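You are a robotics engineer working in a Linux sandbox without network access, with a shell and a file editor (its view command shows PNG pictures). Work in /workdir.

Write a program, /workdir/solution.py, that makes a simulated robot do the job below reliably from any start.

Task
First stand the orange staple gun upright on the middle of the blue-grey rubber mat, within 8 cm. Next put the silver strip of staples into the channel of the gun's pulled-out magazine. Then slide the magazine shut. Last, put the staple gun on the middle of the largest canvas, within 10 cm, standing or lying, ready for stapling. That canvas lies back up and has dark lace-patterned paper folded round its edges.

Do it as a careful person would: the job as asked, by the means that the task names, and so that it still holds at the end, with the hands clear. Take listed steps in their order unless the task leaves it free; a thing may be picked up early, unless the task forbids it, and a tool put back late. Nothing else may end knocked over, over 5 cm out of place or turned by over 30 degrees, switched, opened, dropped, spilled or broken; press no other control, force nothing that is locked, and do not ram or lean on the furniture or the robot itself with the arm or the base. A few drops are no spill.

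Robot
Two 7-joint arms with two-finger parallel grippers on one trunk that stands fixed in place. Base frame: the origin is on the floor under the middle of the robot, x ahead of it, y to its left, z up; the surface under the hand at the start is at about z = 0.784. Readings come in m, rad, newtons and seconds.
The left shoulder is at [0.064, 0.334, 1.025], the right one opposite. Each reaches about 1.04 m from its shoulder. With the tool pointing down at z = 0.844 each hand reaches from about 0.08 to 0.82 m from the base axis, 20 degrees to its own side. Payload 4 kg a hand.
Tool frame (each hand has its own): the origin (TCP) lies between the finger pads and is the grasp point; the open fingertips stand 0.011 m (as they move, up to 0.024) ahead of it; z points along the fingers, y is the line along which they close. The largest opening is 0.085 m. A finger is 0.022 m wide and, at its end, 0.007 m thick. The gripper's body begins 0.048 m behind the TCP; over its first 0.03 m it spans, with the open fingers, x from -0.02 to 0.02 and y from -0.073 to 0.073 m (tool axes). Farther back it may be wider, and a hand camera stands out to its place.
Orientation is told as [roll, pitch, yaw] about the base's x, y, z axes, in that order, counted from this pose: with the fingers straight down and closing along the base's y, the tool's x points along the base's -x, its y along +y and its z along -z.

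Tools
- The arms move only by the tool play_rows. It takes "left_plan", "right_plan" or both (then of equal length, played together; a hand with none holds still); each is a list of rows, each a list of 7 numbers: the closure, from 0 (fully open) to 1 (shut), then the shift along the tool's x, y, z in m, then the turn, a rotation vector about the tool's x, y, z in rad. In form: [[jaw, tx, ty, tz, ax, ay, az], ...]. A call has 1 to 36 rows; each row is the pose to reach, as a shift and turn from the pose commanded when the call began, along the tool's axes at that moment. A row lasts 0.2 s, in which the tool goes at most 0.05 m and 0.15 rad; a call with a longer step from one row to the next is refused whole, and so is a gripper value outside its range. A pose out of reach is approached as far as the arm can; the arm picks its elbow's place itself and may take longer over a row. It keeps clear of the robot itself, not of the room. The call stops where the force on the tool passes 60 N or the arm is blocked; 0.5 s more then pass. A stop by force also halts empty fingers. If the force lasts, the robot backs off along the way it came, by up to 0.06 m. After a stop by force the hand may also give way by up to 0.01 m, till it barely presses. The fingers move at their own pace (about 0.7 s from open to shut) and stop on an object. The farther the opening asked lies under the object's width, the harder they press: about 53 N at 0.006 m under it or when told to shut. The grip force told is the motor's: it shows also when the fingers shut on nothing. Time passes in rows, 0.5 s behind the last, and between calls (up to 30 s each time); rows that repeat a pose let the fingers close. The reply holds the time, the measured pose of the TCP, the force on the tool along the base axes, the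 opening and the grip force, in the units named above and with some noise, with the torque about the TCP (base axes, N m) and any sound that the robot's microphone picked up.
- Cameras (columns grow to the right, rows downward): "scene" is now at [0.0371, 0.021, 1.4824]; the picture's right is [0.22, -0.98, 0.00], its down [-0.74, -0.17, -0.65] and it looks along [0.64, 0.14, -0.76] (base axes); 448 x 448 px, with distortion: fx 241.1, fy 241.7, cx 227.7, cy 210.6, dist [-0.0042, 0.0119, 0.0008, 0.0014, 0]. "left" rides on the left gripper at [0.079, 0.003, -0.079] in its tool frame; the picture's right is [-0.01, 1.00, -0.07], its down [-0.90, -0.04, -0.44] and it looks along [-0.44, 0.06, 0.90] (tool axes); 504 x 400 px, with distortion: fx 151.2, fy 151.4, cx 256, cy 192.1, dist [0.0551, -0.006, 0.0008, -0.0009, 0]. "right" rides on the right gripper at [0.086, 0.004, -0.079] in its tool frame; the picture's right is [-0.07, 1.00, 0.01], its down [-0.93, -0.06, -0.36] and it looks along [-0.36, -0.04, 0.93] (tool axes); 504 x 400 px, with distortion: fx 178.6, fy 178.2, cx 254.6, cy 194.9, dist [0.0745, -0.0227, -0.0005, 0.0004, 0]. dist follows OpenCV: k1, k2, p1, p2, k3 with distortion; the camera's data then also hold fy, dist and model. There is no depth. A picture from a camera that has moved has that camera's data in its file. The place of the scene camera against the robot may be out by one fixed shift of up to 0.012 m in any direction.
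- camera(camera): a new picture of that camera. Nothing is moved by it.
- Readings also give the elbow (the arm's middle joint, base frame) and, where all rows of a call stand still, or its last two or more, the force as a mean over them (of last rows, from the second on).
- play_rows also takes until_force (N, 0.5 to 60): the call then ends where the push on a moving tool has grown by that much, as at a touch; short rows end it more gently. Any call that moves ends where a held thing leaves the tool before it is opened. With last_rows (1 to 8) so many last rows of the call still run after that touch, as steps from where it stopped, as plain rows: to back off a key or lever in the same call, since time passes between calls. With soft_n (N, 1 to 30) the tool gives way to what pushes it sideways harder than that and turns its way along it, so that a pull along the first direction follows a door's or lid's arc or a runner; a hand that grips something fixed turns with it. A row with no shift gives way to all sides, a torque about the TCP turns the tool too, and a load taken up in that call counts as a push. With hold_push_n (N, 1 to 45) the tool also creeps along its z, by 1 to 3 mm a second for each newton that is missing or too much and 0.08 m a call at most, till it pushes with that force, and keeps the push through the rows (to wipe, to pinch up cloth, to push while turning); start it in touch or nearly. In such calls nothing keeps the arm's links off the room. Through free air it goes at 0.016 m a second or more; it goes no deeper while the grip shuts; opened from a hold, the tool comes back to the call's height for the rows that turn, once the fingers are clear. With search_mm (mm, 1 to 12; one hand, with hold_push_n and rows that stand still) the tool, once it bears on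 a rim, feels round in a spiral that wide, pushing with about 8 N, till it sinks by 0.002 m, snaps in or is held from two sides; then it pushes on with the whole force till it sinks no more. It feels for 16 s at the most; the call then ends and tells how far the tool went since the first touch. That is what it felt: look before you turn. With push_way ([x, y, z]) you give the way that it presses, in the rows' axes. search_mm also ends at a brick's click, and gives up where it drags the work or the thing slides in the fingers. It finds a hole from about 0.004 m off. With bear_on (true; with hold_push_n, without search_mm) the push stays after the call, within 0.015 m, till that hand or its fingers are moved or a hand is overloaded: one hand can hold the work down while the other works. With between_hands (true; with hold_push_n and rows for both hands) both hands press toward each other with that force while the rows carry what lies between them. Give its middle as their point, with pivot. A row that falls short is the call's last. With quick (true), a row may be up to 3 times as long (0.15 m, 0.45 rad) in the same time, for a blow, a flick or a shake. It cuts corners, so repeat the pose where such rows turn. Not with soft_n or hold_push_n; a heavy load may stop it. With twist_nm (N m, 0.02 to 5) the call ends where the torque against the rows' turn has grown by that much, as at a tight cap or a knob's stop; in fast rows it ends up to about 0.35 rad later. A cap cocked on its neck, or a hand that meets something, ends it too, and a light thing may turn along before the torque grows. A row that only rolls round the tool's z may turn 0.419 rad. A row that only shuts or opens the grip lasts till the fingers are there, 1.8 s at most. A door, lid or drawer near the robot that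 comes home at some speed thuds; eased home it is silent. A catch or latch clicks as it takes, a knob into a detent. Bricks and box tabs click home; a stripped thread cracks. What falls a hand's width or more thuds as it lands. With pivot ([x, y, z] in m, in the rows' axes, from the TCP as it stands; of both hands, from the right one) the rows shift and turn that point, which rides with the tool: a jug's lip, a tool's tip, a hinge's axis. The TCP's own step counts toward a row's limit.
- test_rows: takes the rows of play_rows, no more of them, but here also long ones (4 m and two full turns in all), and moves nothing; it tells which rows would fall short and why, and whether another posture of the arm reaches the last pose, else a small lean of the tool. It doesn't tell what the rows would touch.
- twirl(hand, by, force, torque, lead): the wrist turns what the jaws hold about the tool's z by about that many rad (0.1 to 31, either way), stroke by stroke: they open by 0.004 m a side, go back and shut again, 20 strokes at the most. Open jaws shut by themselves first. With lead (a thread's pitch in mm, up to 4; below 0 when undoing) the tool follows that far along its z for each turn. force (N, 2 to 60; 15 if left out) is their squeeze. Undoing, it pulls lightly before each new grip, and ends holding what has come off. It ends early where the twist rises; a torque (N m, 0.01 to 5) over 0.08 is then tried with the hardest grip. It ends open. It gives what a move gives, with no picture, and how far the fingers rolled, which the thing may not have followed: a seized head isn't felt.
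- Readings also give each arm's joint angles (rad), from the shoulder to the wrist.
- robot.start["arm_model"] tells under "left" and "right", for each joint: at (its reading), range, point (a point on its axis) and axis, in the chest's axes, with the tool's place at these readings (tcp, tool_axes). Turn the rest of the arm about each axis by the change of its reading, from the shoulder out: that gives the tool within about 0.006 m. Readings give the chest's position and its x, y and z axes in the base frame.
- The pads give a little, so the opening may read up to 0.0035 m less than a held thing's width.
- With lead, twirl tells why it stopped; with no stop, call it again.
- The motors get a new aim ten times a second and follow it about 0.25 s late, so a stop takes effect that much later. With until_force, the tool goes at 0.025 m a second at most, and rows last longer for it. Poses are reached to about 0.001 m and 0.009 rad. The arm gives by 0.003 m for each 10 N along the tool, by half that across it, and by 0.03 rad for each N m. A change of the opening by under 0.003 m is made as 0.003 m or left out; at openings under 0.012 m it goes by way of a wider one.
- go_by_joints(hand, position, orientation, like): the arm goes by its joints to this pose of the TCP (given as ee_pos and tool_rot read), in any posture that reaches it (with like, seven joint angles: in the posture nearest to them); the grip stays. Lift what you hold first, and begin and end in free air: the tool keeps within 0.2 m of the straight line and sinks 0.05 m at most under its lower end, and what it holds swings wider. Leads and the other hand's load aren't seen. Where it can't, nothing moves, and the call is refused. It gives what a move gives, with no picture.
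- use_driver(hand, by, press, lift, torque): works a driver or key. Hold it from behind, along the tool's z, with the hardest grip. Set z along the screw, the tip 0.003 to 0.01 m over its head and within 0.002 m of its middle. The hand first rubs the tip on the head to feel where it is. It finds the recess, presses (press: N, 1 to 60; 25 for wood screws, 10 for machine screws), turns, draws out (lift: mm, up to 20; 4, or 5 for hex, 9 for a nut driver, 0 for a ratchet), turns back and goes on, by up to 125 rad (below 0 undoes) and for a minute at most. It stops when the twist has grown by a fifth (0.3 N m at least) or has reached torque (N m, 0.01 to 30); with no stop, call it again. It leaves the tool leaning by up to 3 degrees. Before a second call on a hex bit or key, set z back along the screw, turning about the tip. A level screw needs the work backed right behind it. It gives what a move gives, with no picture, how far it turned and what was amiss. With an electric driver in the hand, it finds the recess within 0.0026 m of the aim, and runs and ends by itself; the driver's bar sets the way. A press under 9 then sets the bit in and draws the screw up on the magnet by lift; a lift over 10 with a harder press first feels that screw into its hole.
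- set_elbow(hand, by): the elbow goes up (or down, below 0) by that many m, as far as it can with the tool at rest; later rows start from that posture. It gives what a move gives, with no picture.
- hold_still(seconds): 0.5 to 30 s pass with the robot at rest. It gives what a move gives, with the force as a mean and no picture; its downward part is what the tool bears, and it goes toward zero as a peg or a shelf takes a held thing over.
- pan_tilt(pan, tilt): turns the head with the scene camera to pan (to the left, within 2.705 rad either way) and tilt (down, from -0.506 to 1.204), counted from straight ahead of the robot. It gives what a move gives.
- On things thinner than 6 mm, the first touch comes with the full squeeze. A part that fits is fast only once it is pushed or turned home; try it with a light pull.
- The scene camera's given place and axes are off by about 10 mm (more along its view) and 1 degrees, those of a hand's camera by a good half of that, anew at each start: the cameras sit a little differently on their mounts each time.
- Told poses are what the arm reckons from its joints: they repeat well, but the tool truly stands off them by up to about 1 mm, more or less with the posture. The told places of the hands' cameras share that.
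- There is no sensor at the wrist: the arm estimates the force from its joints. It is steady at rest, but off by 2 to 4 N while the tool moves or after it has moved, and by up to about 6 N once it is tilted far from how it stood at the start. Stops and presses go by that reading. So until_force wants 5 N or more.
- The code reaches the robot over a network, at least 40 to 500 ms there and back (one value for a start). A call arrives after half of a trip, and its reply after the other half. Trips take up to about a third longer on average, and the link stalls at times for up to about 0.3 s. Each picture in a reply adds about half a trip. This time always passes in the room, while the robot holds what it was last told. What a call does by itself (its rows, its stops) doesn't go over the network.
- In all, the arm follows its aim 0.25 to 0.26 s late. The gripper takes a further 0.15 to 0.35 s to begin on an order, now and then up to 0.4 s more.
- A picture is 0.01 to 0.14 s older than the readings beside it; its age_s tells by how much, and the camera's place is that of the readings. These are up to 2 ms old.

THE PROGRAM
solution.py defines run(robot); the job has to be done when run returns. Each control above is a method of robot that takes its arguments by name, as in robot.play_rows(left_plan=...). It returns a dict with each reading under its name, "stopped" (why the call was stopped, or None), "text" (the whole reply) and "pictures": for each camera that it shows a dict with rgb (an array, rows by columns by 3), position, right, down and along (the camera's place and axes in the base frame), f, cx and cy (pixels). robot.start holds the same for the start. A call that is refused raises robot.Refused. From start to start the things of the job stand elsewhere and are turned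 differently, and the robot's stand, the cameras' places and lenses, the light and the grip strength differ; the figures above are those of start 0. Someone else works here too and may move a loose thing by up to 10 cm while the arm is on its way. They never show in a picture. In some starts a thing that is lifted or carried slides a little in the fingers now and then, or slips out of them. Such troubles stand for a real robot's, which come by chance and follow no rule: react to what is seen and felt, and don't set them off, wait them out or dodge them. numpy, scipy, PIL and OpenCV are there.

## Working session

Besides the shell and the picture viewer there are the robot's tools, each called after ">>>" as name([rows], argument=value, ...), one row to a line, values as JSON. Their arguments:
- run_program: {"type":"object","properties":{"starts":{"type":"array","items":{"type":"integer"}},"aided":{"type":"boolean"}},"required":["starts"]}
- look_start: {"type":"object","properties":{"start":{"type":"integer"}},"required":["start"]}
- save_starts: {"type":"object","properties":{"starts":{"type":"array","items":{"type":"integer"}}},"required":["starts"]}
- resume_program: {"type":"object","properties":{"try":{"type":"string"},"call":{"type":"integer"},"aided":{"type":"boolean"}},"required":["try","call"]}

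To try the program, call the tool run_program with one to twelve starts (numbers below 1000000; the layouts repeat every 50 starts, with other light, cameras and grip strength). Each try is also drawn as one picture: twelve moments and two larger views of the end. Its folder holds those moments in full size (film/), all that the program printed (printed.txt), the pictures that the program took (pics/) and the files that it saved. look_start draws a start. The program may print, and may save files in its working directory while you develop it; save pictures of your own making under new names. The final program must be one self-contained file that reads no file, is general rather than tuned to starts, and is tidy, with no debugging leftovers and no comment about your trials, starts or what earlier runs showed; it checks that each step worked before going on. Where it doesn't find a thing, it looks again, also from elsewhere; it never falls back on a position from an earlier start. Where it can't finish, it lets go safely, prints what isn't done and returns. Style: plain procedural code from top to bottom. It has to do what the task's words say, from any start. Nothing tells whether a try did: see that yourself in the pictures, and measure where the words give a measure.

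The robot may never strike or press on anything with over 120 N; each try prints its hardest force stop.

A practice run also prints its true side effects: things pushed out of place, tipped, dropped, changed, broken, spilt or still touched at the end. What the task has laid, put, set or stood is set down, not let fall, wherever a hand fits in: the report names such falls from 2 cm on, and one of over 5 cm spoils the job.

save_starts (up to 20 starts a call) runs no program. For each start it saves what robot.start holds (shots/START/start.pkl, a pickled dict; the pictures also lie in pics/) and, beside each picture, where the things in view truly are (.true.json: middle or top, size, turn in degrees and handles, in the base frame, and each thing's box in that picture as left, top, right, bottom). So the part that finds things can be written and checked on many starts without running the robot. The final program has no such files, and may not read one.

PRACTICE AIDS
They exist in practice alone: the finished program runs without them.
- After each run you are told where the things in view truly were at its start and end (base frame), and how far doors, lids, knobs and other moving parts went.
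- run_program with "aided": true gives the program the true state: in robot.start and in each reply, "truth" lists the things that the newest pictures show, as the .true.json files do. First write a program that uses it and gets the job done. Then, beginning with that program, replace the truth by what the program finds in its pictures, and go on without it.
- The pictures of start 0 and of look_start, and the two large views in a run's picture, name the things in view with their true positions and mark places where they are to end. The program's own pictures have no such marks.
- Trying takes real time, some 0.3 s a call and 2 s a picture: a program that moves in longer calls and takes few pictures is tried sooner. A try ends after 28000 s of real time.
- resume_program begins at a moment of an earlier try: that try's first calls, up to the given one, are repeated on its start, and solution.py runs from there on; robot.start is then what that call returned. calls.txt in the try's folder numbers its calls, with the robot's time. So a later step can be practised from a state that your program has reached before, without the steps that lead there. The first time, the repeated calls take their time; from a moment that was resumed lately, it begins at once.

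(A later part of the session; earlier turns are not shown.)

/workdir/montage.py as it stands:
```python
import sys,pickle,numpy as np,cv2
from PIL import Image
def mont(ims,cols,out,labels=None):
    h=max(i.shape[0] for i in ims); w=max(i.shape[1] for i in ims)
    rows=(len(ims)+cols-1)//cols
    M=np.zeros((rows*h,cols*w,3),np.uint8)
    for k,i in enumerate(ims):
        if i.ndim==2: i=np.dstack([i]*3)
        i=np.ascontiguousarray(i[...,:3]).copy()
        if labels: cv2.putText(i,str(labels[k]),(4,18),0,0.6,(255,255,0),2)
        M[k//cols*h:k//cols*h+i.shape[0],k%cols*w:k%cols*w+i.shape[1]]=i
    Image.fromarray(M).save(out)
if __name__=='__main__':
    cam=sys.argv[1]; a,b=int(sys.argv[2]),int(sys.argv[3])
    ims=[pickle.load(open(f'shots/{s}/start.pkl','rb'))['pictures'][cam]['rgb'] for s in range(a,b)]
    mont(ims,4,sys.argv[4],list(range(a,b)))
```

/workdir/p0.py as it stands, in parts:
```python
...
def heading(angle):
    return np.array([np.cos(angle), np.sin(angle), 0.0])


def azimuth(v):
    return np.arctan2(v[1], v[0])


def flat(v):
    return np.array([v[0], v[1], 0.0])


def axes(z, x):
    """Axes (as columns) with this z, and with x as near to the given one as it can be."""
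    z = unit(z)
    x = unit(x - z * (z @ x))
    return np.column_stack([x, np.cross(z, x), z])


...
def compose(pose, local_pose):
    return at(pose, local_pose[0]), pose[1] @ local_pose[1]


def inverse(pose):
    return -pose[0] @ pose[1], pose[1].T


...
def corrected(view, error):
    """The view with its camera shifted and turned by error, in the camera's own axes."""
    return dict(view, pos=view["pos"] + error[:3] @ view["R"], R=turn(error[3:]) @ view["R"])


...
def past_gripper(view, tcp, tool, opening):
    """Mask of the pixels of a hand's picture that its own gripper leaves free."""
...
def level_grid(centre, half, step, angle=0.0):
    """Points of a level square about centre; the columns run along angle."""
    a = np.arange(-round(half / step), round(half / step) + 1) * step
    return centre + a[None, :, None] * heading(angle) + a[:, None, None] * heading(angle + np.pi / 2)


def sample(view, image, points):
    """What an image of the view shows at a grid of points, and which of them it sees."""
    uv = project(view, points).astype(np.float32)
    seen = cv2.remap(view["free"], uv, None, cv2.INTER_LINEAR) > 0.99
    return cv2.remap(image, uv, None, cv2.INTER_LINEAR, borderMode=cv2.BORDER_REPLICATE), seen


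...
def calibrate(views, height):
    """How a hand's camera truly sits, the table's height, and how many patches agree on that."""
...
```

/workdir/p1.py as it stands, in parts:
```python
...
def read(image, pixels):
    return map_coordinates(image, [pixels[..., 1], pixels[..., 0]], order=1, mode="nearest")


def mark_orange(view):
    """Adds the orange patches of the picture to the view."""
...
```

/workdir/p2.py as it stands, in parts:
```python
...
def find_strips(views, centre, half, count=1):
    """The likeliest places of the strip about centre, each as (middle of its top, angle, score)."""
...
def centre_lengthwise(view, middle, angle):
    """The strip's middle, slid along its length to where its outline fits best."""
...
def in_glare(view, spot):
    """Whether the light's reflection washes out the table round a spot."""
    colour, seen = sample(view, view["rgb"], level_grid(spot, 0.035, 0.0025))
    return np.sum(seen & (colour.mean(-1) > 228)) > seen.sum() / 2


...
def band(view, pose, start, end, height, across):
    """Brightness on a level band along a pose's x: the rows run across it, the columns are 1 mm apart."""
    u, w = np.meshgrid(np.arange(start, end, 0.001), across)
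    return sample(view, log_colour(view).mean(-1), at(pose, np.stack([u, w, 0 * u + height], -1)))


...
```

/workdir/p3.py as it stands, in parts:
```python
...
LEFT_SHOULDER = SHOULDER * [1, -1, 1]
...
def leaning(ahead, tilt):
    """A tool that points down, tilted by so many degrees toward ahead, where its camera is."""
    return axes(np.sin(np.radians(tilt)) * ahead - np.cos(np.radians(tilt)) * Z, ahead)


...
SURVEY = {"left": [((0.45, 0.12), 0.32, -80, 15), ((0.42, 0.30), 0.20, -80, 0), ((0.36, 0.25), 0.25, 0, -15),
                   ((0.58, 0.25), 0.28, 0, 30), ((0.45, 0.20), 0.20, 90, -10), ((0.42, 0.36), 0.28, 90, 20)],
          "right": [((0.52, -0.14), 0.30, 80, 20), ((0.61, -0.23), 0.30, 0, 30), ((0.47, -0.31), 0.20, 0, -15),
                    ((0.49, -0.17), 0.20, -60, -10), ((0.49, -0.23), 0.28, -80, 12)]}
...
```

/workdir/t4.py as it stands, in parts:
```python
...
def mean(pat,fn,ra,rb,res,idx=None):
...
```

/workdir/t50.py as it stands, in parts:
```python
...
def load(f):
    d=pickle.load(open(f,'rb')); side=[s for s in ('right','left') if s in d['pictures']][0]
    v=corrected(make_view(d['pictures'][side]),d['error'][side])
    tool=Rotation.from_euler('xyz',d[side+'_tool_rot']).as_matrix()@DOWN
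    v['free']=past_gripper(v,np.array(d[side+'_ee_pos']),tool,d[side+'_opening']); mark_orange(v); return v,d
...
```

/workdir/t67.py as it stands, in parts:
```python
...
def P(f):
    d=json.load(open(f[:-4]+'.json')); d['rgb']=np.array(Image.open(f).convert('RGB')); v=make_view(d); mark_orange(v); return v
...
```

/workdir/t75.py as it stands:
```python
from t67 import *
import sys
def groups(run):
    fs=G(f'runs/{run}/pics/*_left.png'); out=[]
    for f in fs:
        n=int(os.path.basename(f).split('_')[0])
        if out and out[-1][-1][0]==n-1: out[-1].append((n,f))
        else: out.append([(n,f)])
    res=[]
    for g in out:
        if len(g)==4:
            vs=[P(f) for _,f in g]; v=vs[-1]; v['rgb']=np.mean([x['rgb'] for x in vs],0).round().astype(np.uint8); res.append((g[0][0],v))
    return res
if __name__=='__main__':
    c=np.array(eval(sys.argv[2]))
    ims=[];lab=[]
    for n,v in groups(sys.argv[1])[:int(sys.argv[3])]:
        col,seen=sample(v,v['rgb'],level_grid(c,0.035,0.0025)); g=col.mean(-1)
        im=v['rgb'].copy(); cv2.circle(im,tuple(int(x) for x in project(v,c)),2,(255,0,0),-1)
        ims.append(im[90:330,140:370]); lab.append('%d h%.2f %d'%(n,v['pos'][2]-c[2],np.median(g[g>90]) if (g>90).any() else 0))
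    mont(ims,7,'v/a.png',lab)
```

```bash
cd /workdir; sed -n '331,$p' p3.py
```

```text
def place_on_canvas(rig, grip):
    """A pose near the canvas's middle that the loaded arm reaches and in which the gun fits inside the frame."""
    middle, angle = rig.canvas
    box = list(product((-0.093, 0.108), (-0.013, 0.013), (0.0, 0.15)))
    roll, height = (0.0, 0.0) if stands(rig.gun) else (upper_side(rig.gun) * np.pi / 2, 0.014)
    back_to_front = np.pi * (grip[1][0, 2] < 0)

    def worth(gun):
        corners = within(upright(middle, angle), at(gun, box))
        position, tool = compose(gun, grip)
        wrist = position - HAND * tool[:, 2]
        strain = max(0.0, norm(flat(position - SHOULDER)) - LOADED_REACH, norm(flat(wrist - SHOULDER)) - 0.69)
        off_middle = norm(flat(at(gun, GUN_MIDDLE) - middle))
        return -min(np.abs(corners[:, :2]).max(), 0.125) - 5 * strain - 0.1 * off_middle

    facings = azimuth(middle - SHOULDER) + back_to_front + np.radians(range(-20, 26, 5))
    frames = [turn(facing * Z) @ turn(roll * X) for facing in facings]
    spots = level_grid(flat(middle) + (rig.table + height) * Z, 0.06, 0.005).reshape(-1, 3)
    return max(((spot - flat(frame @ GUN_MIDDLE), frame) for spot, frame in product(spots, frames)), key=worth)


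def come_up_to_gun(rig, grip, short):
    """Brings the right hand just short of a grip, and makes sure that the gun is still there."""
    for _ in range(3):
        position, tool = compose(rig.gun, grip)
        move(rig, "right", position - short * tool[:, 2], tool)
        rig.gun, match = fit_resting_gun(picture(rig, "right"), rig.gun)
        require(match > 0.68, "the gun is no longer where it was seen")
        if norm(at(rig.gun, grip[0]) - position) < 0.004:
            break


def grip_gun(rig, grip, width):
    blocked = touch(rig, "right", at(rig.gun, grip[0]) - hand(rig, "right")[0], 10, 0.005)
    require(not blocked or norm(at(rig.gun, grip[0]) - hand(rig, "right")[0]) < 0.004, "the fingers met something")
    require(abs(grasp(rig, "right") - width) < 0.007, "the fingers didn't get round the gun")
    rig.grip = grip


def held_gun(rig):
    return compose(hand(rig, "right"), inverse(rig.grip))


def check_grip(rig):
    """Looks how the handle sits in the fingers now. Returns whether it has stayed put."""
    view = picture(rig, "right")
    before = held_gun(rig)
    gun, match = fit_gun(view, before, [0.008, 0.008, 0.003, 0.15, 0.08, 0.15], at(rig.grip, [0, 0, 0.005]))
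    if match < 0.6:
        return True
    rig.grip = compose(inverse(gun), hand(rig, "right"))
    return norm(gun[0] - before[0]) < 0.007 and norm(turn_of(gun[1] @ before[1].T)) < 0.07


def carry_to(rig, origin, frame):
    move(rig, "right", *compose((origin, frame), rig.grip), step=0.025)


def lower_gun(rig, place):
    require(touch(rig, "right", (place[0][2] - 0.015 - held_gun(rig)[0][2]) * Z, 7, 0.003), "nothing bears the gun")
    rig.gun = held_gun(rig)


def leave_gun(rig, spare):
    release(rig, "right", spare)
    for side in HOME:
        go_home(rig, side)


def handle_grip(gun):
    """The grip on the lying gun's handle from straight above."""
    side = upper_side(gun)
    return np.array([0.008, side * 0.013, 0.09]), axes(-side * Y, side * np.array([-0.906, 0, 0.423]))


def base_grip(gun):
    """The grip on the lying gun's base, with the fingers slanting away from the robot so that they reach far."""
    side, away = upper_side(gun), np.sign((gun[0] - SHOULDER) @ gun[1][:, 0])
    return np.array([-0.012, side * 0.012, 0.0235]), axes([0.79 * away, -0.62 * side, 0], side * Y)


def open_round_handle(rig, grip):
    """Opens the fingers while they go back to where they first took the handle; farther up they catch on the lever."""
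    rear, stages = rig.gun[1][:, 0], np.linspace(0.65, 0.46, 6)
    for _ in range(4):
        back = rig.gun[1] @ ((grip[0] - within(rig.gun, hand(rig, "right")[0])) * [1, 0, 1])
        if abs(back @ rear) < 0.006:
            return set_jaws(rig, "right", stages[-1])
        for closure in stages:
            rig.jaw["right"], rig.trail["right"] = min(closure, rig.jaw["right"]), []
            play(rig, "right", back / len(stages))
        dragged = rig.gun[0] + flat(back) / 2, rig.gun[1]
        rig.gun, _ = fit_gun(picture(rig, "right"), dragged, [0.01, 0.003, 0.002, 0.02, 0.02, 0.03])
    raise Setback("a finger is caught under the lever")


def leave_handle(rig):
    """Draws the fingers out of the handle. Where the trunk stops the wrist, it is swung aside for more room."""
    position, tool = hand(rig, "right")
    release(rig, "right", 0.0)
    for allowed in (0.005, 0.012):
        lack = 0.038 - (position - hand(rig, "right")[0]) @ tool[:, 2]
        if lack > allowed:
            play(rig, "right", spin=swing_from_trunk(position, tool))
            play(rig, "right", -lack * tool[:, 2], step=0.004)
    go_home(rig, "right")


def stand_up_by_handle(rig, place):
    """Takes the lying gun by its handle, rolls it upright and stands it at a place."""
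    grip, frame = handle_grip(rig.gun), axes(Z, upper_side(rig.gun) * Y)
    rig.jaw["right"] = 0.48
    come_up_to_gun(rig, grip, 0.045)
    grip_gun(rig, grip, THICKNESS)
    play(rig, "right", 0.04 * Z, step=0.02)
    check_grip(rig)
    for stage in (([0.505, -0.19, rig.table + 0.04], turn(np.pi / 4 * Y) @ frame),
                  ([0.563, max(-0.11, place[0][1] - 0.11), rig.table + 0.045], frame),
                  (place[0] + 0.039 * Z, place[1])):
        for _ in range(3):
            carry_to(rig, *stage)
            if check_grip(rig):
                break
    lower_gun(rig, place)
    open_round_handle(rig, grip)
    leave_handle(rig)


def level_elbow(rig):
    """Keeps the right elbow just under shoulder height: clear of the table, and with the wrist bent."""
    lack = SHOULDER[2] - 0.02 - rig.now["right_elbow"][2]
    if abs(lack) > 0.03:
        rig.now = rig.robot.set_elbow(hand="right", by=lack)


def elbow_out_posture(position, tool):
    """The posture for a pose of the right hand in which the elbow points outward, at shoulder height."""
    wrist = position - HAND * tool[:, 2] - SHOULDER
    inward = np.arccos(np.clip((wrist @ wrist + FOREARM ** 2 - UPPER_ARM ** 2) / (2 * FOREARM * norm(wrist)), -1, 1))
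    twist = float(np.arctan2(0.5, np.sin(azimuth(tool[:, 2]) - azimuth(wrist) - inward)))
    return position, tool, [-0.8, 1.55, -1.7, 2.0, twist, 0.8, 1.55 - twist]


def come_from_front(rig, grip):
    """Brings the right hand before the gun's near end, with the elbow out."""
    position, tool = compose(rig.gun, grip)
    short = 0.138 + grip[0][0] if stands(rig.gun) else 0.06
    before = flat(position - (short + 0.05) * tool[:, 2]) + (rig.table + 0.175) * Z
    for posture in (ELBOW_OUT, elbow_out_posture(before, tool)):
        by_joints(rig, "right", *posture)
    rig.jaw["right"] = 0.2
    level_elbow(rig)
    come_up_to_gun(rig, grip, short)
    level_elbow(rig)


def carry_level(rig, grip, place):
    """Takes the gun as it stands or lies, by a grip in which it hangs level, and sets it down at a place."""
    from_front = grip is not LEVER_FROM_ABOVE
    if from_front:
        come_from_front(rig, grip)
    else:
        rig.jaw["right"] = 0.2
        come_up_to_gun(rig, grip, 0.07)
    grip_gun(rig, grip, THICKNESS if stands(rig.gun) else BASE_HEIGHT)
    play(rig, "right", 0.03 * Z, step=0.01)
    origin, frame = rig.gun
    swing = turn_of(place[1] @ frame.T)[2] * Z
    for rest in (1, 0.65, 0.3, 0):
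        if from_front:
            level_elbow(rig)
        carry_to(rig, place[0] + rest * flat(origin - place[0]) + 0.055 * Z, turn(-rest * swing) @ place[1])
    lower_gun(rig, place)
    leave_gun(rig, 0.03 if stands(rig.gun) else 0.016)


# ---------------------------------------------------------------- working the magazine

FINE_SHOTS = 4


def reach_for_cap(rig, behind, closure):
    """The right hand holds the gun's head, and the left fingertips stand so far behind the gun's middle."""
    gun, tool = rig.gun, leaning(rig.gun[1][:, 0], -22)
    come_from_front(rig, HEAD_GRIP)
    require(norm(rig.gun[0] - gun[0]) < 0.015, "the gun is no longer where it stood")
    rig.jaw["left"] = closure
    for height, step in ((0.05, 0.04), (0.014, 0.015)):
        move(rig, "left", at(gun, [behind, 0, height]) - tool @ [-0.011, 0, FINGERTIP], tool, step)
    grip_gun(rig, HEAD_GRIP, THICKNESS)


def pull_magazine(rig, lack, force):
    rear = rig.gun[1][:, 0]
    reach_for_cap(rig, max(0.1, CHANNEL_END - lack - 0.001), 0.45)
    set_jaws(rig, "left", 0.8)
    play(rig, "left", (lack + 0.004) * rear, step=0.004, until_force=force)
    release(rig, "left", 0.02)
    leave_gun(rig, 0.03)


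def look_from_behind(rig):
    """Measures the standing gun from above its magazine, closer and closer. Returns the closest view."""
    rig.jaw["left"] = 0.0
    for go, spot, swing, shots in ((travel, [0.21, 0, 0.2], 0.05, 1), (move, [0.165, 0, 0.08], 0.01, FINE_SHOTS)):
        go(rig, "left", at(rig.gun, spot), axes(-Z, rig.gun[1][:, 0]))
        view = picture(rig, "left", shots)
        gun, match = fit_gun(view, rig.gun, [0.02, 0.02, 0.001, 0.005, 0.005, swing])
        require(match > 0.55, "the gun is no longer where it stood")
        rig.gun = upright(flat(gun[0]) + rig.mat[0][2] * Z, azimuth(gun[1][:, 0]))
    return view


def look_into_channel(rig):
    """Returns whether the strip lies in the channel. A magazine that has slid in is first pulled out again."""
    for allowed, force in ((0.0045, 15), (0.0065, 25), (0.0065, 45)):
        view = look_from_behind(rig)
        gun, score = centre_on_channel(view, rig.gun, 0.014, 0.06)
        lack = CHANNEL_END - channel_end(view, gun)
        if lack < allowed:
            require(score > 1.2, "the open channel doesn't show")
            rig.gun = gun
            return speckle_in_channel(view, gun) > 0.007
        pull_magazine(rig, lack, force)
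    raise Setback("the magazine doesn't come right out")


# ---------------------------------------------------------------- handling the strip

LEFT_FIELD = np.array([0.5, 0.25, 0.0])
STRIP_JUTS = 0.004
OVER_CHANNEL = 0.152


def hover_over_strip(rig, middle, way, score=0.0):
    """Closes in on what may be the strip, and measures it from just above. Returns whether it is the strip.
    The score tells how well it has just shown from other sides; in glare, that has to do."""
    def worth(d):
        room = min(room_at_strip(rig.gun, middle + k * rig.gun[1][:, 0], d) for k in (0, 0.05, 0.1, 0.2))
        return min(room, 0.03) + 0.003 * d @ heading(1.0)

    way = max((way, -way), key=worth)
    tries_in_vain = sum(norm(middle - place) < 0.04 for place in rig.tried)
    if room_at_strip(rig.gun, middle, way) < -0.025 or tries_in_vain > 1 + 3 * score:
        return False
    rig.tried.append(middle)
    rig.jaw["left"] = 0.68
    travel(rig, "left", middle + 0.11 * Z, axes(-Z, way))
    angle = azimuth(way)
    for least, height in ((0.28, 0.04), (0.45, None)):
        view = without_magazine(picture(rig, "left", FINE_SHOTS), rig.gun)
        if not in_glare(view, middle):
            middle, angle, score = find_strips([view], middle, 0.02)[0]
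            middle = centre_lengthwise(view, middle, angle)
        if score < least or abs(heading(angle) @ way) < 0.9:
            return False
        way = heading(angle) * np.sign(heading(angle) @ way)
        rig.strip = middle, way
        rig.cramped = room_at_strip(rig.gun, middle, way) < 0
        require(not rig.cramped, "the strip lies too close to the gun")
        if height:
            move(rig, "left", middle + height * Z, axes(-Z, way))
    rig.face_in_doubt |= score < 0.9
    return True


def find_strip(rig):
    """Ends just above the strip. Where it isn't found, the hand looks round its last place, then farther."""
    if rig.strip and hover_over_strip(rig, *rig.strip):
        return
    last_seen = [(rig.strip[0], 0.14)] if rig.strip else []
    for centre, half in last_seen + [(at(rig.gun, [0.22, 0, 0]), 0.14), (LEFT_FIELD, 0.32)]:
        rise(rig, "left")
        looks = [(centre + (half - 0.14) * heading(np.radians(a)) / 2, 0.29, a, 5) for a in (90, 10, -70)]
        views = [without_magazine(look_at(rig, "left", *look, FINE_SHOTS), rig.gun) for look in looks]
        if any(hover_over_strip(rig, *guess) for guess in likely_strips(rig, views, centre, half)):
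            return
    rig.tried = []
    raise Setback("the strip of staples can't be found")


def drag_from_mat(rig):
    """Draws the strip under the shut fingertips away from the mat's edge, which keeps the fingers too high."""
    mat, position = upright(*rig.mat), hand(rig, "left")[0]
    away = unit(flat(position - at(mat, np.clip(within(mat, position)[0], -0.08, 0.08) * X)))
    touch(rig, "left", -0.01 * Z, 6, 0.002)
    for shift in (-0.001 * Z, 0.025 * away, 0.01 * Z):
        play(rig, "left", shift, step=0.005)
    note_strip_under_hand(rig)


def grasp_strip(rig):
    """Grasps the strip by its sides, with its lower half jutting out below the fingertips. Returns its width."""
    find_strip(rig)
    middle, way = rig.strip
    tool = axes(-Z, way)
    settle(rig, "left", middle + 0.005 * way + (FINGERTIP + 0.011) * Z, tool)
    require(touch(rig, "left", -0.03 * Z, 6, 0.002), "the table isn't felt under the strip")
    position = hand(rig, "left")[0]
    on_bare_table = abs(position[2] - FINGERTIP - rig.table) < 0.003
    if on_bare_table:
        rig.gun = flat(rig.gun[0]) + (position[2] - FINGERTIP + MAT.height) * Z, rig.gun[1]
    settle(rig, "left", position + STRIP_JUTS * Z, tool)
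    set_jaws(rig, "left", 1.0)
    near_mat = all(np.abs(within(upright(*rig.mat), position)[:2]) - MAT.edges[0][:2] < 0.03)
    if rig.now["left_opening"] < 0.004 and near_mat and not on_bare_table:
        drag_from_mat(rig)
    width = grasp(rig, "left")
    require(0.007 < width < 0.0135, "the fingers don't hold the strip by its sides")
    rig.tried = []
    return width


def crown_is_up(rig):
    """Lets go of the lying strip and feels with one fingertip whether it is closed on top."""
    position, tool = hand(rig, "left")
    open_by(rig, "left", 0.007)
    move(rig, "left", position + 0.009 * Z, tool, step=0.01)
    settle(rig, "left", position + (rig.now["left_opening"] / 2 + 0.0033) * tool[:, 1] + 0.009 * Z, tool)
    touch(rig, "left", -0.01 * Z, 6, 0.001)
    return hand(rig, "left")[0][2] > position[2] + 0.0015


def lift_strip(rig):
    """Lifts the held strip and takes it clear of the gun."""
    position, tool = hand(rig, "left")
    play(rig, "left", (rig.table + 0.067 - position[2]) * Z, step=0.015)
    u, w, height = within(rig.gun, hand(rig, "left")[0])
    if u < 0.23:
        move(rig, "left", at(rig.gun, [0.24, np.clip(w, -0.12, 0.12), height]), tool, step=0.03)


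def take_strip(rig):
    """Picks the strip up. Returns whether its crown is up."""
    right_way_up = grasp_strip(rig) > 0.0098
    if right_way_up and rig.face_in_doubt:
        closed = crown_is_up(rig)
        right_way_up = grasp_strip(rig) > 0.0098 and closed
    lift_strip(rig)
    return right_way_up


def free_spot(rig):
    """A spot on the bare table with room for the left hand to lean over to the left."""
    field = LEFT_FIELD + rig.table * Z
    clutter = find_clutter(rig.views, field + 0.08 * Y)

    def room(spot):
        near_gun = gap(np.linspace(spot - 0.1 * Y, spot, 5), rig.gun, -0.1, 0.2)
        near_mat = gap(spot, upright(*rig.mat), -0.11, 0.11) - 0.03
        near_clutter = gap(clutter, upright(spot, np.pi / 2), 0.0, 0.18)
        behind_gun = within(rig.gun, spot)[0] > 0.14
        return behind_gun, min(0.09, near_gun, near_mat, near_clutter) - 0.05 * norm(spot - field)

    spots = level_grid(field, 0.22, 0.02).reshape(-1, 3)
    return max(spots[np.abs(spots[:, 0] - 0.47) < 0.12], key=room)


def lay_strip_aside(rig):
    """Lays the held strip down where there is room. Returns the spot on the table."""
    spot, way = free_spot(rig), np.copysign(1, hand(rig, "left")[1][0, 0]) * X
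    move(rig, "left", spot + 0.005 * way + 0.067 * Z, axes(-Z, way), step=0.03)
    require(touch(rig, "left", -0.05 * Z, 6, 0.003), "the table isn't felt under the strip")
    spot = hand(rig, "left")[0] - 0.005 * way - (FINGERTIP + STRIP_JUTS) * Z
    note_strip_under_hand(rig)
    release(rig, "left", 0.015)
    return spot


def roll_strip(rig):
    """Lays the held strip aside, takes it by its ends and rolls it on to its next face.
    The arm comes anew from its home posture, since a wrist at its limit would draw the elbow down on the gun."""
    first, last, pinch = leaning(-Y, -17), leaning(-Y, 70), [-0.004, 0, 0.021]
    spot = lay_strip_aside(rig)
    go_home(rig, "left")
    rig.jaw["left"] = 0.05
    travel(rig, "left", spot + 0.04 * Z - first @ pinch, first)
    settle(rig, "left", spot + 0.004 * Z - first @ pinch, first)
    require(grasp(rig, "left") > 0.05, "the fingers don't hold the strip by its ends")
    for tool in (first, last):
        move(rig, "left", spot + 0.02 * Z - tool @ pinch, tool, step=0.01)
    require(touch(rig, "left", -0.03 * Z, 6, 0.002), "the table isn't felt under the strip")
    open_by(rig, "left", 0.012)
    go_home(rig, "left")


def clear_channel(rig):
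    """Pinches just over the channel's walls. A strip that sticks up there isn't seated, and is laid aside."""
    tool = axes(-Z, rig.gun[1][:, 0])
    for height in WALL_TOP + np.arange(-0.002, 0.005, 0.001):
        set_jaws(rig, "left", 0.2)
        settle(rig, "left", at(rig.gun, [OVER_CHANNEL, 0, height + FINGERTIP]), tool)
        set_jaws(rig, "left", 1.0)
        if not 0.015 < rig.now["left_opening"] < 0.019:
            break
    if rig.now["left_opening"] > 0.004:
        grasp(rig, "left")
        lift_strip(rig)
        lay_strip_aside(rig)


def seat_strip(rig):
    """Brings the strip in from behind the magazine, lines it up by sight and lets go once it is in the channel."""
    height, tool = within(rig.gun, hand(rig, "left")[0])[2], axes(-Z, rig.gun[1][:, 0])
    move(rig, "left", at(rig.gun, [0.24, 0, height]), tool, step=0.03)
    for aside in (0.0, 0.0, 0.001, -0.001):
        move(rig, "left", at(rig.gun, [OVER_CHANNEL, 0, height]), tool, step=0.02)
        view = picture(rig, "left", FINE_SHOTS)
        outline = at(hand(rig, "left"), list(product((-0.04, 0.03), (-0.0065, 0.0065), (0.02, 0.028))))
        cv2.fillConvexPoly(view["free"], cv2.convexHull(np.round(project(view, outline)).astype(np.int32)), 0)
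        rig.gun, score = centre_on_channel(view, rig.gun, 0.005, 0.0)
        require(score > 1.1, "the channel doesn't show under the strip")
        seat = at(rig.gun, [OVER_CHANNEL, aside, WALL_TOP + FINGERTIP + 0.0005])
        settle(rig, "left", seat + (STRIP_JUTS + 0.002) * Z, tool)
        touch(rig, "left", (seat[2] - hand(rig, "left")[0][2]) * Z, 7, 0.001)
        if hand(rig, "left")[0][2] < seat[2] + 0.0012:
            note_strip_under_hand(rig)
            return release(rig, "left", 0.009)
    raise Setback("the strip doesn't sink into the channel")


# ---------------------------------------------------------------- the job

STEPS = ["standing the gun on the mat", "loading the strip", "shutting the magazine", "putting the gun on the canvas"]


def ready_on_mat(rig):
    """Whether the gun stands on the mat's middle with its magazine toward the left hand."""
    return stands(rig.gun) and norm(flat(rig.gun[0] - rig.mat[0])) < 0.07 and rig.gun[1][1, 0] > 0.85


def bring_to_mat(rig):
    origin, frame = place_on_mat(rig)
    if stands(rig.gun):
        carry_level(rig, LEVER_FROM_ABOVE, (origin, frame))
    else:
        stand_up_by_handle(rig, (origin, frame if upper_side(rig.gun) > 0 else turn(np.pi * Z) @ frame))


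def stand_gun_on_mat(rig):
    for _ in range(4):
        rig.mat = follow(find_gun(rig), MAT, rig.mat)
        if ready_on_mat(rig) and not rig.cramped:
            return go_home(rig, "right")
        bring_to_mat(rig)
        rig.cramped = False
    raise Setback("the gun doesn't stand on the middle of the mat")


def load_strip(rig):
    loaded = look_into_channel(rig)
    if rig.face_in_doubt and gap(rig.strip[0], rig.gun, 0.1, 0.21) < 0.025:
        clear_channel(rig)
        loaded = look_into_channel(rig)
    if loaded:
        return
    for _ in range(9):
        if take_strip(rig):
            seat_strip(rig)
            return require(look_into_channel(rig), "the strip doesn't lie flat in the channel")
        roll_strip(rig)
    raise Setback("the strip doesn't come to lie with its crown up")


def shut_magazine(rig):
    """Pushes the magazine's cap home, harder each time until the catch clicks."""
    rear = rig.gun[1][:, 0]
    reach_for_cap(rig, 0.215, 1.0)
    start = hand(rig, "left")[0]
    for way, force in ((0.107, 15), (0.112, 25), (0.12, 45)):
        play(rig, "left", ((start - hand(rig, "left")[0]) @ rear - way) * rear, step=0.005, until_force=force)
        rig.shut = "click" in rig.now["text"]
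        if rig.shut:
            break
    play(rig, "left", 0.06 * rear, step=0.02)
    leave_gun(rig, 0.03)
    require(rig.shut, "the magazine didn't click shut")


def put_gun_on_canvas(rig):
    """A gun that offers no grip from the robot's side is first stood on the mat again."""
    rig.canvas = find_flat_thing(rig, CANVAS, 0.83)
    for times_set_down in range(5):
        rig.canvas = follow(find_gun(rig), CANVAS, rig.canvas)
        if times_set_down and norm(flat(at(rig.gun, GUN_MIDDLE) - rig.canvas[0])) < 0.085:
            return go_home(rig, "right")
        outward = flat(rig.gun[0] - SHOULDER)
        if stands(rig.gun):
            grip, offered = LEVER_FROM_FRONT, outward @ rig.gun[1][:, 0] > 0
        else:
            grip, offered = base_grip(rig.gun), norm(outward) > 0.62
        if offered:
            carry_level(rig, grip, place_on_canvas(rig, grip))
        else:
            bring_to_mat(rig)
    raise Setback("the gun isn't on the middle of the canvas")


def do_job(rig):
    if not rig.views:
        survey(rig)
        rig.strip = next((guess[:2] for guess in likely_strips(rig, rig.views, LEFT_FIELD, 0.32)), None)
    if not rig.mat:
        rig.mat = find_flat_thing(rig, MAT, 0.47, rig.views)
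    if not rig.shut:
        rig.done = 0
        stand_gun_on_mat(rig)
        rig.done = 1
        load_strip(rig)
        rig.done = 2
        shut_magazine(rig)
    rig.done = 3
    put_gun_on_canvas(rig)


def run(robot):
    rig = SimpleNamespace(robot=robot, now=robot.start, table=0.784, jaw={"left": 0.0, "right": 0.0},
                          trail={"left": [], "right": []}, error=dict.fromkeys(HOME, np.zeros(6)),
                          views=[], tried=[], strip=None, mat=None, canvas=None, gun=None, grip=None,
                          face_in_doubt=False, cramped=False, shut=False, done=0)
    for _ in range(14):
        try:
            return do_job(rig)
        except (Setback, robot.Refused) as why:
            print(f"Setback while {STEPS[rig.done]}: {why}")
        for side in ("left", "right", "left", "right"):
            try:
                let_go(rig, side)
            except (Setback, robot.Refused) as why:
                print(f"While taking the {side} hand away: {why}")
    print("Not done: " + ", ".join(STEPS[rig.done:]))
```

```bash
cd /workdir; cat t67.py | head -40; cat ds.py; sed -n 100,160p runs/093_start59117/calls.txt | cut -c1-150
```

```text
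from ds import *
import json,sys
from PIL import Image
def P(f):
    d=json.load(open(f[:-4]+'.json')); d['rgb']=np.array(Image.open(f).convert('RGB')); v=make_view(d); mark_orange(v); return v
if __name__=='__main__':
    M={40:(0.419,0.082,0.791),41:(0.433,0.092,0.78),42:(0.32,0.054,0.777),43:(0.45,0.109,0.776),44:(0.347,-0.008,0.792),45:(0.391,0.039,0.78),46:(0.385,0.175,0.791),47:(0.455,-0.046,0.789),48:(0.505,0,0.795),49:(0.359,0.05,0.785)}
    ims=[];lab=[]
    for s,m in M.items():
        v=P(G(f'runs/066_start{s}/pics/*_left.png')[-1]); m=np.array(m)
        rear=-unit(flat(v['R'][1])); g=(flat(v['pos'])-0.245*rear+m[2]*Z,axes(Z,rear))
        v['free'][330:]=0
        g,k=fit_gun(v,g,[0.03,0.03,0.001,0.005,0.005,0.1])
        d=norm(flat(g[0]-m)); print(s,round(k,2),'cm from mat middle %.1f'%(100*d))
        im=v['rgb'].copy(); cv2.drawMarker(im,tuple(int(x) for x in project(v,m)),(0,255,0),0,14,2)
        ims.append(im[110:400,130:380]); lab.append('%d: %.1f cm'%(s,100*d))
    mont(ims,5,'v/a.png',lab)
import pickle,glob,numpy as np
np.set_printoptions(precision=4, suppress=True, linewidth=200)
def load(run,pat):
    return [pickle.load(open(f,'rb')) for f in sorted(glob.glob(f'{run}/s[0-9]*_{pat}.pkl'))]
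def tru(r):
    t=r['truth']; t=t.get('things',t) if isinstance(t,dict) else t
    return {x['name']:x for x in t}
def start(run): return pickle.load(open(run+'/start.pkl','rb'))
RUNS=sorted(glob.glob('runs/009_start[2456]')+glob.glob('runs/010_*')+glob.glob('runs/011_*'),key=lambda s:int(s.split('start')[1]))
import re,time
exec(open('/workdir/p0.py').read())
def tool_of(r,h): return np.array(r[h+'_ee_pos']),Rotation.from_euler('xyz',r[h+'_tool_rot']).as_matrix()@DOWN
def V(r,err=None,cam=None):
    cam=cam or list(r['pictures'])[0]; v=make_view(r['pictures'][cam])
    if cam!='scene':
        if err is not None: v=corrected(v,err[cam])
        v['tcp'],v['tool']=tool_of(r,cam)
        v['free']=past_gripper(v,v['tcp'],v['tool'],r[cam+'_opening'])
    return v
def table_true(run):
    return tru(start(run))['strip of staples']['foot_top_z'][0]
import os
CAL=pickle.load(open('cal.pkl','rb')) if os.path.exists('cal.pkl') else {}
def gun_t(r):
    T=tru(r)
    U=unit(T['staple magazine']['axis']); W=unit(T['staple gun lever']['axis']); Vv=unit(np.cross(U,W))
    return np.array(T['staple gun']['centre'])-0.0595*Vv,np.column_stack([U,np.cross(Vv,U),Vv])
exec(open('/workdir/p1.py').read())
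from montage import mont
def draw_gun(v,pose):
    im=v['rgb'].copy()
    for m,c in ((v['orange'],(0,0,255)),(v['free']>0,(255,255,0)))+(((prism(v,pose,[BODY,HOLE]),(0,255,0)),) if pose else ()):
        im[m&~shrink(m,3)]=c
    return im
def perr(p,t):
    if p is None: return np.ones(6)*999
    return np.r_[(at(p,GUN_MIDDLE)-at(t,GUN_MIDDLE))@t[1]*1000,np.degrees(turn_of(t[1].T@p[1]))]
exec(open('/workdir/p2.py').read())
def W(f):
    r=pickle.load(open(f,'rb')); v=V(r,r['error']); mark_orange(v); v['r']=r; v['table']=r['table']; return v
def G(pat): return sorted(glob.glob(pat),key=lambda s:[int(x) for x in re.findall(r'\d+',s)])
100 182.4 s hold_still
101 182.6 s camera
102 182.8 s camera
103 183.0 s camera
104 183.2 s camera
105 186.2 s play_rows
106 187.3 s hold_still
107 187.5 s camera
108 187.7 s camera
109 187.9 s camera
110 188.1 s camera
111 191.2 s play_rows
112 192.3 s hold_still
113 192.4 s camera
114 192.7 s camera
115 192.9 s camera
116 193.2 s camera
117 200.4 s play_rows
118 201.6 s play_rows
119 202.8 s hold_still
120 202.9 s camera
121 203.1 s camera
122 203.3 s camera
123 203.6 s camera
124 208.0 s play_rows
125 209.2 s hold_still
126 209.3 s camera
127 209.5 s camera
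128 209.7 s camera
129 209.9 s camera
130 214.2 s play_rows
131 215.0 s play_rows
132 215.9 s play_rows
133 216.7 s play_rows
134 217.6 s play_rows
135 219.1 s play_rows
136 220.7 s play_rows
137 221.7 s play_rows
138 222.5 s play_rows
139 223.4 s play_rows
140 224.2 s play_rows
141 225.1 s play_rows
142 226.5 s play_rows
143 227.4 s play_rows
144 228.6 s play_rows
145 230.1 s play_rows
146 231.3 s play_rows
147 237.5 s go_by_joints
148 240.1 s play_rows
149 241.3 s hold_still
150 241.4 s camera
151 246.1 s go_by_joints
152 249.4 s play_rows
153 250.3 s play_rows
154 251.4 s hold_still
155 251.6 s camera
156 253.2 s play_rows
157 254.3 s hold_still
158 254.4 s camera
159 254.7 s camera
160 254.9 s camera
```

```bash
cd /workdir; cat > t82.py <<'EOF'
from t75 import *
exec(open('/workdir/p3.py').read())
def setup(run):
    fs=G(f'runs/{run}/pics/*_left.png')
    fs=[f for f in fs if not os.path.basename(f).startswith('000')]
    vs=[P(f) for f in fs[:6]]
    spot,distance,facing,tilt=SURVEY['left'][1]
    tool=leaning(heading(np.radians(facing)),tilt); pos=flat(spot)+0.784*Z-tool@[0.08-0.14*distance,0,distance-0.08]
    mount=compose(inverse((vs[1]['pos'],vs[1]['R'].T)),(pos,tool))
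    def fix(v,opening,err=np.zeros(6)):
        h=compose((v['pos'],v['R'].T),mount); v=corrected(v,err); v['free']=past_gripper(v,*h,opening); v['hand']=h; mark_orange(v); return v
    err,height,n=calibrate([fix(v,0.085) for v in vs],0.784)
    return [fix(v,0.085,err) for v in vs],(lambda v,o: fix(v,o,err)),height
if __name__=='__main__':
    run='093_start59117'
    sv,fix,table=setup(run); print(table)
    g=dict(groups(run))
    rig=SimpleNamespace(table=table)
    c=np.array([0.679,0.244,table+0.008])
    for ids in ((125,131,138),(245,251,257)):
        vs=[fix(g[i],0.085) for i in ids]
        print(ids)
        for m,a,s in find_strips(vs,c,0.14,8): print('  ',m,np.degrees(a),round(s,2),norm(flat(m-LEFT_SHOULDER)))
    for i in (110,117,146,152,196,203,265,271,295,301,346,352,380,386,440,446,476,483,528,534,578,584,608,615):
        v=fix(g[i],0.027); m=flat(v['hand'][0])+c[2]*Z
        mm,a,s=find_strips([v],m,0.02)[0]
        print(i,v['hand'][0],round(np.degrees(azimuth(v['hand'][1][:,0]))),mm,round(np.degrees(a)),round(s,2),in_glare(v,m))
EOF
python3 t82.py
```

```text
0.7815167379469977
(125, 131, 138)
   [0.8182 0.2224 0.7895] 160.0 0.43 0.7624120932933842
   [0.721  0.3148 0.7895] 72.0 0.33 0.6572804880718733
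   [0.6082 0.25   0.7895] 8.0 0.33 0.5506447493620547
   [0.8062 0.2872 0.7895] 68.0 0.32 0.7436740414993654
   [0.5602 0.3832 0.7895] 80.0 0.22 0.4986332118902631
   [0.6634 0.3304 0.7895] 160.0 0.17 0.5994108107133206
   [0.6202 0.3508 0.7895] 148.0 0.15 0.5564536638391376
   [0.757  0.3112 0.7895] 156.0 0.13 0.6933749634937795
(245, 251, 257)
   [0.6118 0.2512 0.7895] 4.0 0.55 0.5540222739204625
   [0.8182 0.2272 0.7895] 152.0 0.41 0.7617242808260742
   [0.7234 0.3184 0.7895] 68.0 0.33 0.6595845055790804
   [0.8086 0.2896 0.7895] 68.0 0.32 0.7459225965205772
   [0.7474 0.2404 0.7895] 20.0 0.16 0.689780051900604
   [0.6454 0.226  0.7895] 116.00000000000001 0.16 0.5913458886303347
   [0.571  0.25   0.7895] 176.0 0.14 0.5139114709753034
   [0.5566 0.376  0.7895] 64.0 0.12 0.49438725711733317
110 [0.6691 0.2437 0.9   ] 4 [0.6795 0.2445 0.7895] 4 1.0 False
117 [0.6804 0.2449 0.83  ] 4 [0.6628 0.2505 0.7895] 2 0.16 False
146 [0.7201 0.3138 0.901 ] 72 [0.7201 0.3154 0.7895] 66 0.39 False
152 [0.7132 0.3014 0.8292] 66 [0.718  0.3126 0.7895] 68 0.56 False
196 [0.7144 0.3029 0.8999] 68 [0.7232 0.3189 0.7895] 70 0.47 False
203 [0.7213 0.315  0.8302] 70 [0.7229 0.3214 0.7895] 64 0.72 False
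265 [0.6102 0.25   0.8994] 4 [0.6094 0.2508 0.7895] 6 0.57 False
271 [0.61   0.2508 0.8302] 6 [0.61   0.25   0.7895] 6 1.06 False
295 [0.6115 0.2508 0.8999] 6 [0.6115 0.25   0.7895] 6 0.8 False
301 [0.6101 0.2503 0.8302] 6 [0.6109 0.2495 0.7895] 8 1.02 False
346 [0.4834 0.2521 0.8994] 57 [0.5026 0.2513 0.7895] 52 1.12 False
352 [0.5035 0.2505 0.8294] 52 [0.5067 0.2537 0.7895] 52 1.08 False
380 [0.5062 0.2541 0.8998] 54 [0.5054 0.2509 0.7895] 54 0.96 False
386 [0.5054 0.2501 0.8298] 54 [0.5078 0.2525 0.7895] 52 1.02 False
440 [0.4854 0.2499 0.9006] 0 [0.4798 0.2571 0.7895] 168 0.37 False
446 [0.463  0.2613 0.8298] -12 [0.4566 0.2629 0.7895] 162 0.96 False
476 [0.455  0.2652 0.8999] -20 [0.455  0.2644 0.7895] 158 0.95 False
483 [0.4553 0.2647 0.8305] -22 [0.4577 0.2631 0.7895] 162 1.16 False
528 [0.4856 0.2487 0.8994] 0 [0.4784 0.2527 0.7895] 178 0.62 False
534 [0.4786 0.2527 0.8304] -2 [0.4778 0.2551 0.7895] 0 0.76 False
578 [0.4853 0.2502 0.9002] 0 [0.4853 0.2534 0.7895] 0 0.69 False
584 [0.4823 0.2533 0.8299] 0 [0.4815 0.2525 0.7895] 0 1.05 False
608 [0.4812 0.252  0.8993] -2 [0.4828 0.2528 0.7895] 178 0.77 False
615 [0.4834 0.2541 0.8304] -2 [0.4826 0.2533 0.7895] 178 0.92 False
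```

```bash
cd /workdir; nproc; ls runs | cut -c1-3 | uniq -c | tail -50 | tr '\n' ' '; cat > t83.py <<'EOF'
from t82 import *
from multiprocessing import Pool
cv2.setNumThreads(1)
def job(run):
    try:
        sv,fix,table=setup(run)
    except Exception as e:
        return []
    out=[]
    for n,v in groups(run):
        v=fix(v,0.027); h=v['hand'][0][2]-table-0.008
        if v['hand'][1][2,2]>-0.999: continue
        kind='low' if abs(h-0.04)<0.004 else 'high' if abs(h-0.11)<0.004 else None
        if not kind: continue
        m=flat(v['hand'][0])+(table+0.008)*Z
        mm,a,s=find_strips([v],m,0.02)[0]
        keep={k:v[k] for k in ('rgb','pos','R','f','c','dist','rim','hand')}; keep['free']=v['free']>0
        out.append(dict(run=run,n=n,kind=kind,m=mm,a=a,s=s,glare=in_glare(v,m),v=keep))
    return out
if __name__=='__main__':
    runs=[r for r in sorted(os.listdir('runs')) if re.match(r'\d+_start\d+$',r) and int(r[:3])>=60]
    with Pool(4) as p: res=sum(p.map(job,runs,1),[])
    pickle.dump(res,open('hov3.pkl','wb')); print(len(runs),len(res))
EOF
OMP_NUM_THREADS=1 OPENBLAS_NUM_THREADS=1 timeout 570 python3 t83.py
```

```text
2
      1 044       1 045       1 046       1 047       1 048       1 049       8 050      12 051       1 052       1 053      12 054       1 055       1 056      12 057       1 058       1 059       1 060       1 061       1 062      12 063      12 064      12 065      10 066      12 067       1 068       1 069       1 070      12 071      12 072       3 073       1 074      12 075       3 076      12 077      12 078      12 079      12 080       1 081       1 082       1 083       1 084       1 085       1 086       1 087       1 088      12 089       1 090       1 091       1 092      12 093 
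```

```bash
cd /workdir; sed -i 's/Pool(4)/Pool(2)/' t83.py; (OMP_NUM_THREADS=1 OPENBLAS_NUM_THREADS=1 python3 t83.py)
```

```text
Still running in the background as job /tmp/bash_jobs.1000/93c3847bee5c (pid 28164).
```

```bash
cd /workdir; cat /tmp/bash_jobs.1000/93c3847bee5c/stdout; cat > t84.py <<'EOF'
from t67 import *
R=pickle.load(open('hov3.pkl','rb'))
for r in R: r['v']['free']=r['v']['free'].astype(np.float32)
def crop(r,half=0.05):
    col,seen=sample(r['v'],r['v']['rgb'],level_grid(r['m'],half,0.0007,r['a']))
    return np.ascontiguousarray(col[25:-25])
if __name__=='__main__':
    low=sorted([r for r in R if r['kind']=='low'],key=lambda r:r['s'])
    print(len(low),np.round([r['s'] for r in low],2))
    mont([crop(r) for r in low[:70]],10,'v/a.png',['%.2f%s %s'%(r['s'],'G'*int(r['glare']),r['run'][9:]) for r in low[:70]])
EOF
python3 t84.py
```

```text
190 676
317 [0.06 0.06 0.08 0.1  0.1  0.1  0.11 0.12 0.13 0.14 0.15 0.16 0.18 0.2  0.22 0.22 0.22 0.23 0.23 0.26 0.29 0.37 0.37 0.38 0.39 0.39 0.4  0.42 0.44 0.47 0.48 0.48 0.51 0.52 0.53 0.55 0.56 0.57 0.59
 0.59 0.59 0.6  0.62 0.63 0.66 0.66 0.67 0.68 0.68 0.69 0.69 0.69 0.7  0.71 0.71 0.72 0.72 0.73 0.73 0.74 0.74 0.75 0.76 0.76 0.76 0.76 0.77 0.78 0.79 0.79 0.79 0.8  0.82 0.82 0.83 0.83 0.84 0.84
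 0.84 0.85 0.85 0.86 0.86 0.86 0.87 0.87 0.87 0.88 0.89 0.89 0.9  0.9  0.9  0.9  0.91 0.91 0.91 0.92 0.92 0.92 0.92 0.92 0.92 0.93 0.94 0.94 0.94 0.94 0.95 0.95 0.96 0.96 0.97 0.97 0.97 0.97 0.98
 0.98 0.99 0.99 0.99 0.99 0.99 0.99 1.   1.   1.   1.01 1.01 1.02 1.02 1.02 1.02 1.02 1.03 1.04 1.04 1.05 1.05 1.05 1.05 1.05 1.05 1.05 1.06 1.06 1.06 1.06 1.06 1.07 1.07 1.07 1.07 1.08 1.08 1.08
 1.08 1.09 1.09 1.1  1.1  1.1  1.1  1.1  1.11 1.11 1.11 1.12 1.12 1.12 1.13 1.13 1.14 1.14 1.14 1.14 1.15 1.15 1.15 1.15 1.15 1.15 1.16 1.16 1.16 1.16 1.17 1.17 1.17 1.17 1.18 1.18 1.18 1.18 1.18
 1.19 1.19 1.19 1.19 1.19 1.19 1.19 1.2  1.2  1.2  1.21 1.22 1.22 1.23 1.23 1.23 1.23 1.23 1.23 1.24 1.24 1.25 1.25 1.25 1.26 1.26 1.26 1.26 1.27 1.27 1.28 1.28 1.29 1.29 1.29 1.29 1.3  1.3  1.31
 1.31 1.31 1.31 1.31 1.32 1.32 1.32 1.32 1.32 1.32 1.33 1.33 1.33 1.34 1.34 1.34 1.34 1.35 1.35 1.35 1.36 1.36 1.36 1.37 1.37 1.37 1.38 1.38 1.39 1.39 1.39 1.39 1.39 1.4  1.4  1.4  1.4  1.41 1.41
 1.43 1.43 1.44 1.44 1.44 1.44 1.44 1.45 1.45 1.46 1.46 1.46 1.48 1.48 1.5  1.5  1.51 1.52 1.52 1.53 1.53 1.53 1.55 1.55 1.55 1.55 1.55 1.56 1.57 1.58 1.58 1.59 1.59 1.6  1.6  1.62 1.64 1.66 1.67
 1.68 1.69 1.69 1.69 1.72]
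```

View /workdir/v/a.png

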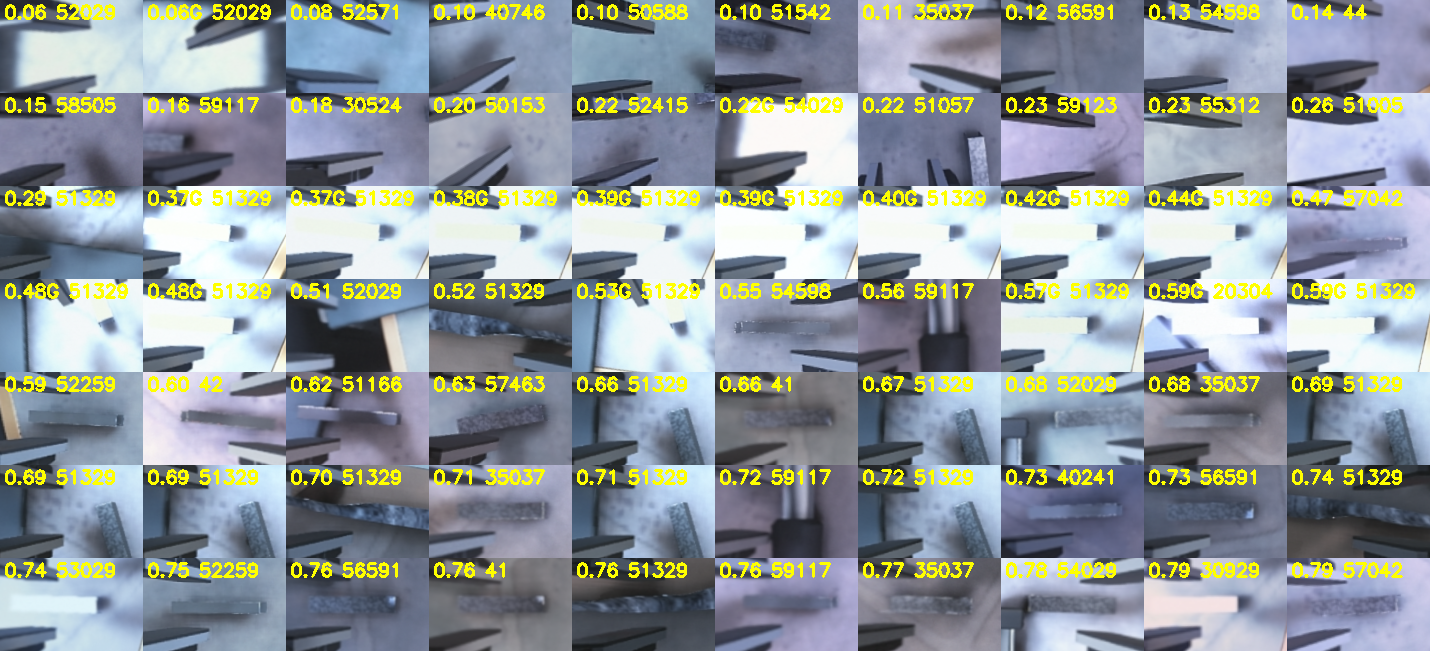

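```bash
cd /workdir; cat > t85.py <<'EOF'
from t84 import *
def feat(r):
    v=r['v']; m=centre_lengthwise(v,r['m'],r['a']); r['m']=m
    grey,seen=band(v,(m,axes(Z,heading(r['a']))),-0.02,0.0201,0.0,np.arange(-0.003,0.0031,0.001))
    p=gaussian_filter(grey.mean(0),2)
    r['ptp']=np.ptp(p); r['tv']=np.abs(np.diff(p)).sum(); r['mx']=np.abs(np.diff(p)).max()
Q=[r for r in R if not r['glare'] and r['s']>(0.45 if r['kind']=='low' else 0.28)]
for r in Q: feat(r)
ims=[];lab=[]
for kind in ('low','high'):
    for key in ('ptp','tv'):
        L=sorted([r for r in Q if r['kind']==kind],key=lambda r:-r[key])
        print(kind,key,len(L),np.round([r[key] for r in L[:40]],2))
        ims+=[crop(r) for r in L[:30]]; lab+=['%.2f %.2f %s'%(r[key],r['s'],r['run'][9:]) for r in L[:30]]
mont(ims,10,'v/a.png',lab)
EOF
python3 t85.py
```

```text
low ptp 280 [0.94 0.85 0.81 0.78 0.77 0.76 0.74 0.7  0.7  0.69 0.69 0.69 0.67 0.63 0.63 0.62 0.61 0.61 0.6  0.6  0.59 0.59 0.58 0.57 0.55 0.54 0.53 0.51 0.51 0.51 0.51 0.5  0.5  0.5  0.5  0.5  0.49 0.47 0.45
 0.45]
low tv 280 [1.62 1.25 1.18 1.16 1.12 1.1  1.08 0.98 0.96 0.95 0.94 0.93 0.91 0.81 0.79 0.76 0.76 0.76 0.75 0.73 0.72 0.71 0.71 0.7  0.7  0.69 0.68 0.68 0.67 0.65 0.65 0.63 0.62 0.61 0.6  0.6  0.59 0.59 0.58
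 0.58]
high ptp 321 [1.05 1.01 0.78 0.72 0.72 0.67 0.53 0.5  0.47 0.45 0.44 0.4  0.37 0.37 0.37 0.35 0.35 0.34 0.34 0.34 0.32 0.31 0.3  0.29 0.29 0.29 0.29 0.29 0.28 0.28 0.28 0.28 0.28 0.28 0.27 0.27 0.26 0.26 0.26
 0.25]
high tv 321 [1.41 1.38 1.15 1.15 1.12 1.1  1.02 1.01 0.98 0.82 0.81 0.77 0.75 0.74 0.72 0.7  0.59 0.58 0.57 0.52 0.5  0.45 0.44 0.43 0.42 0.42 0.41 0.4  0.4  0.38 0.38 0.35 0.35 0.34 0.34 0.32 0.31 0.31 0.3
 0.3 ]
```

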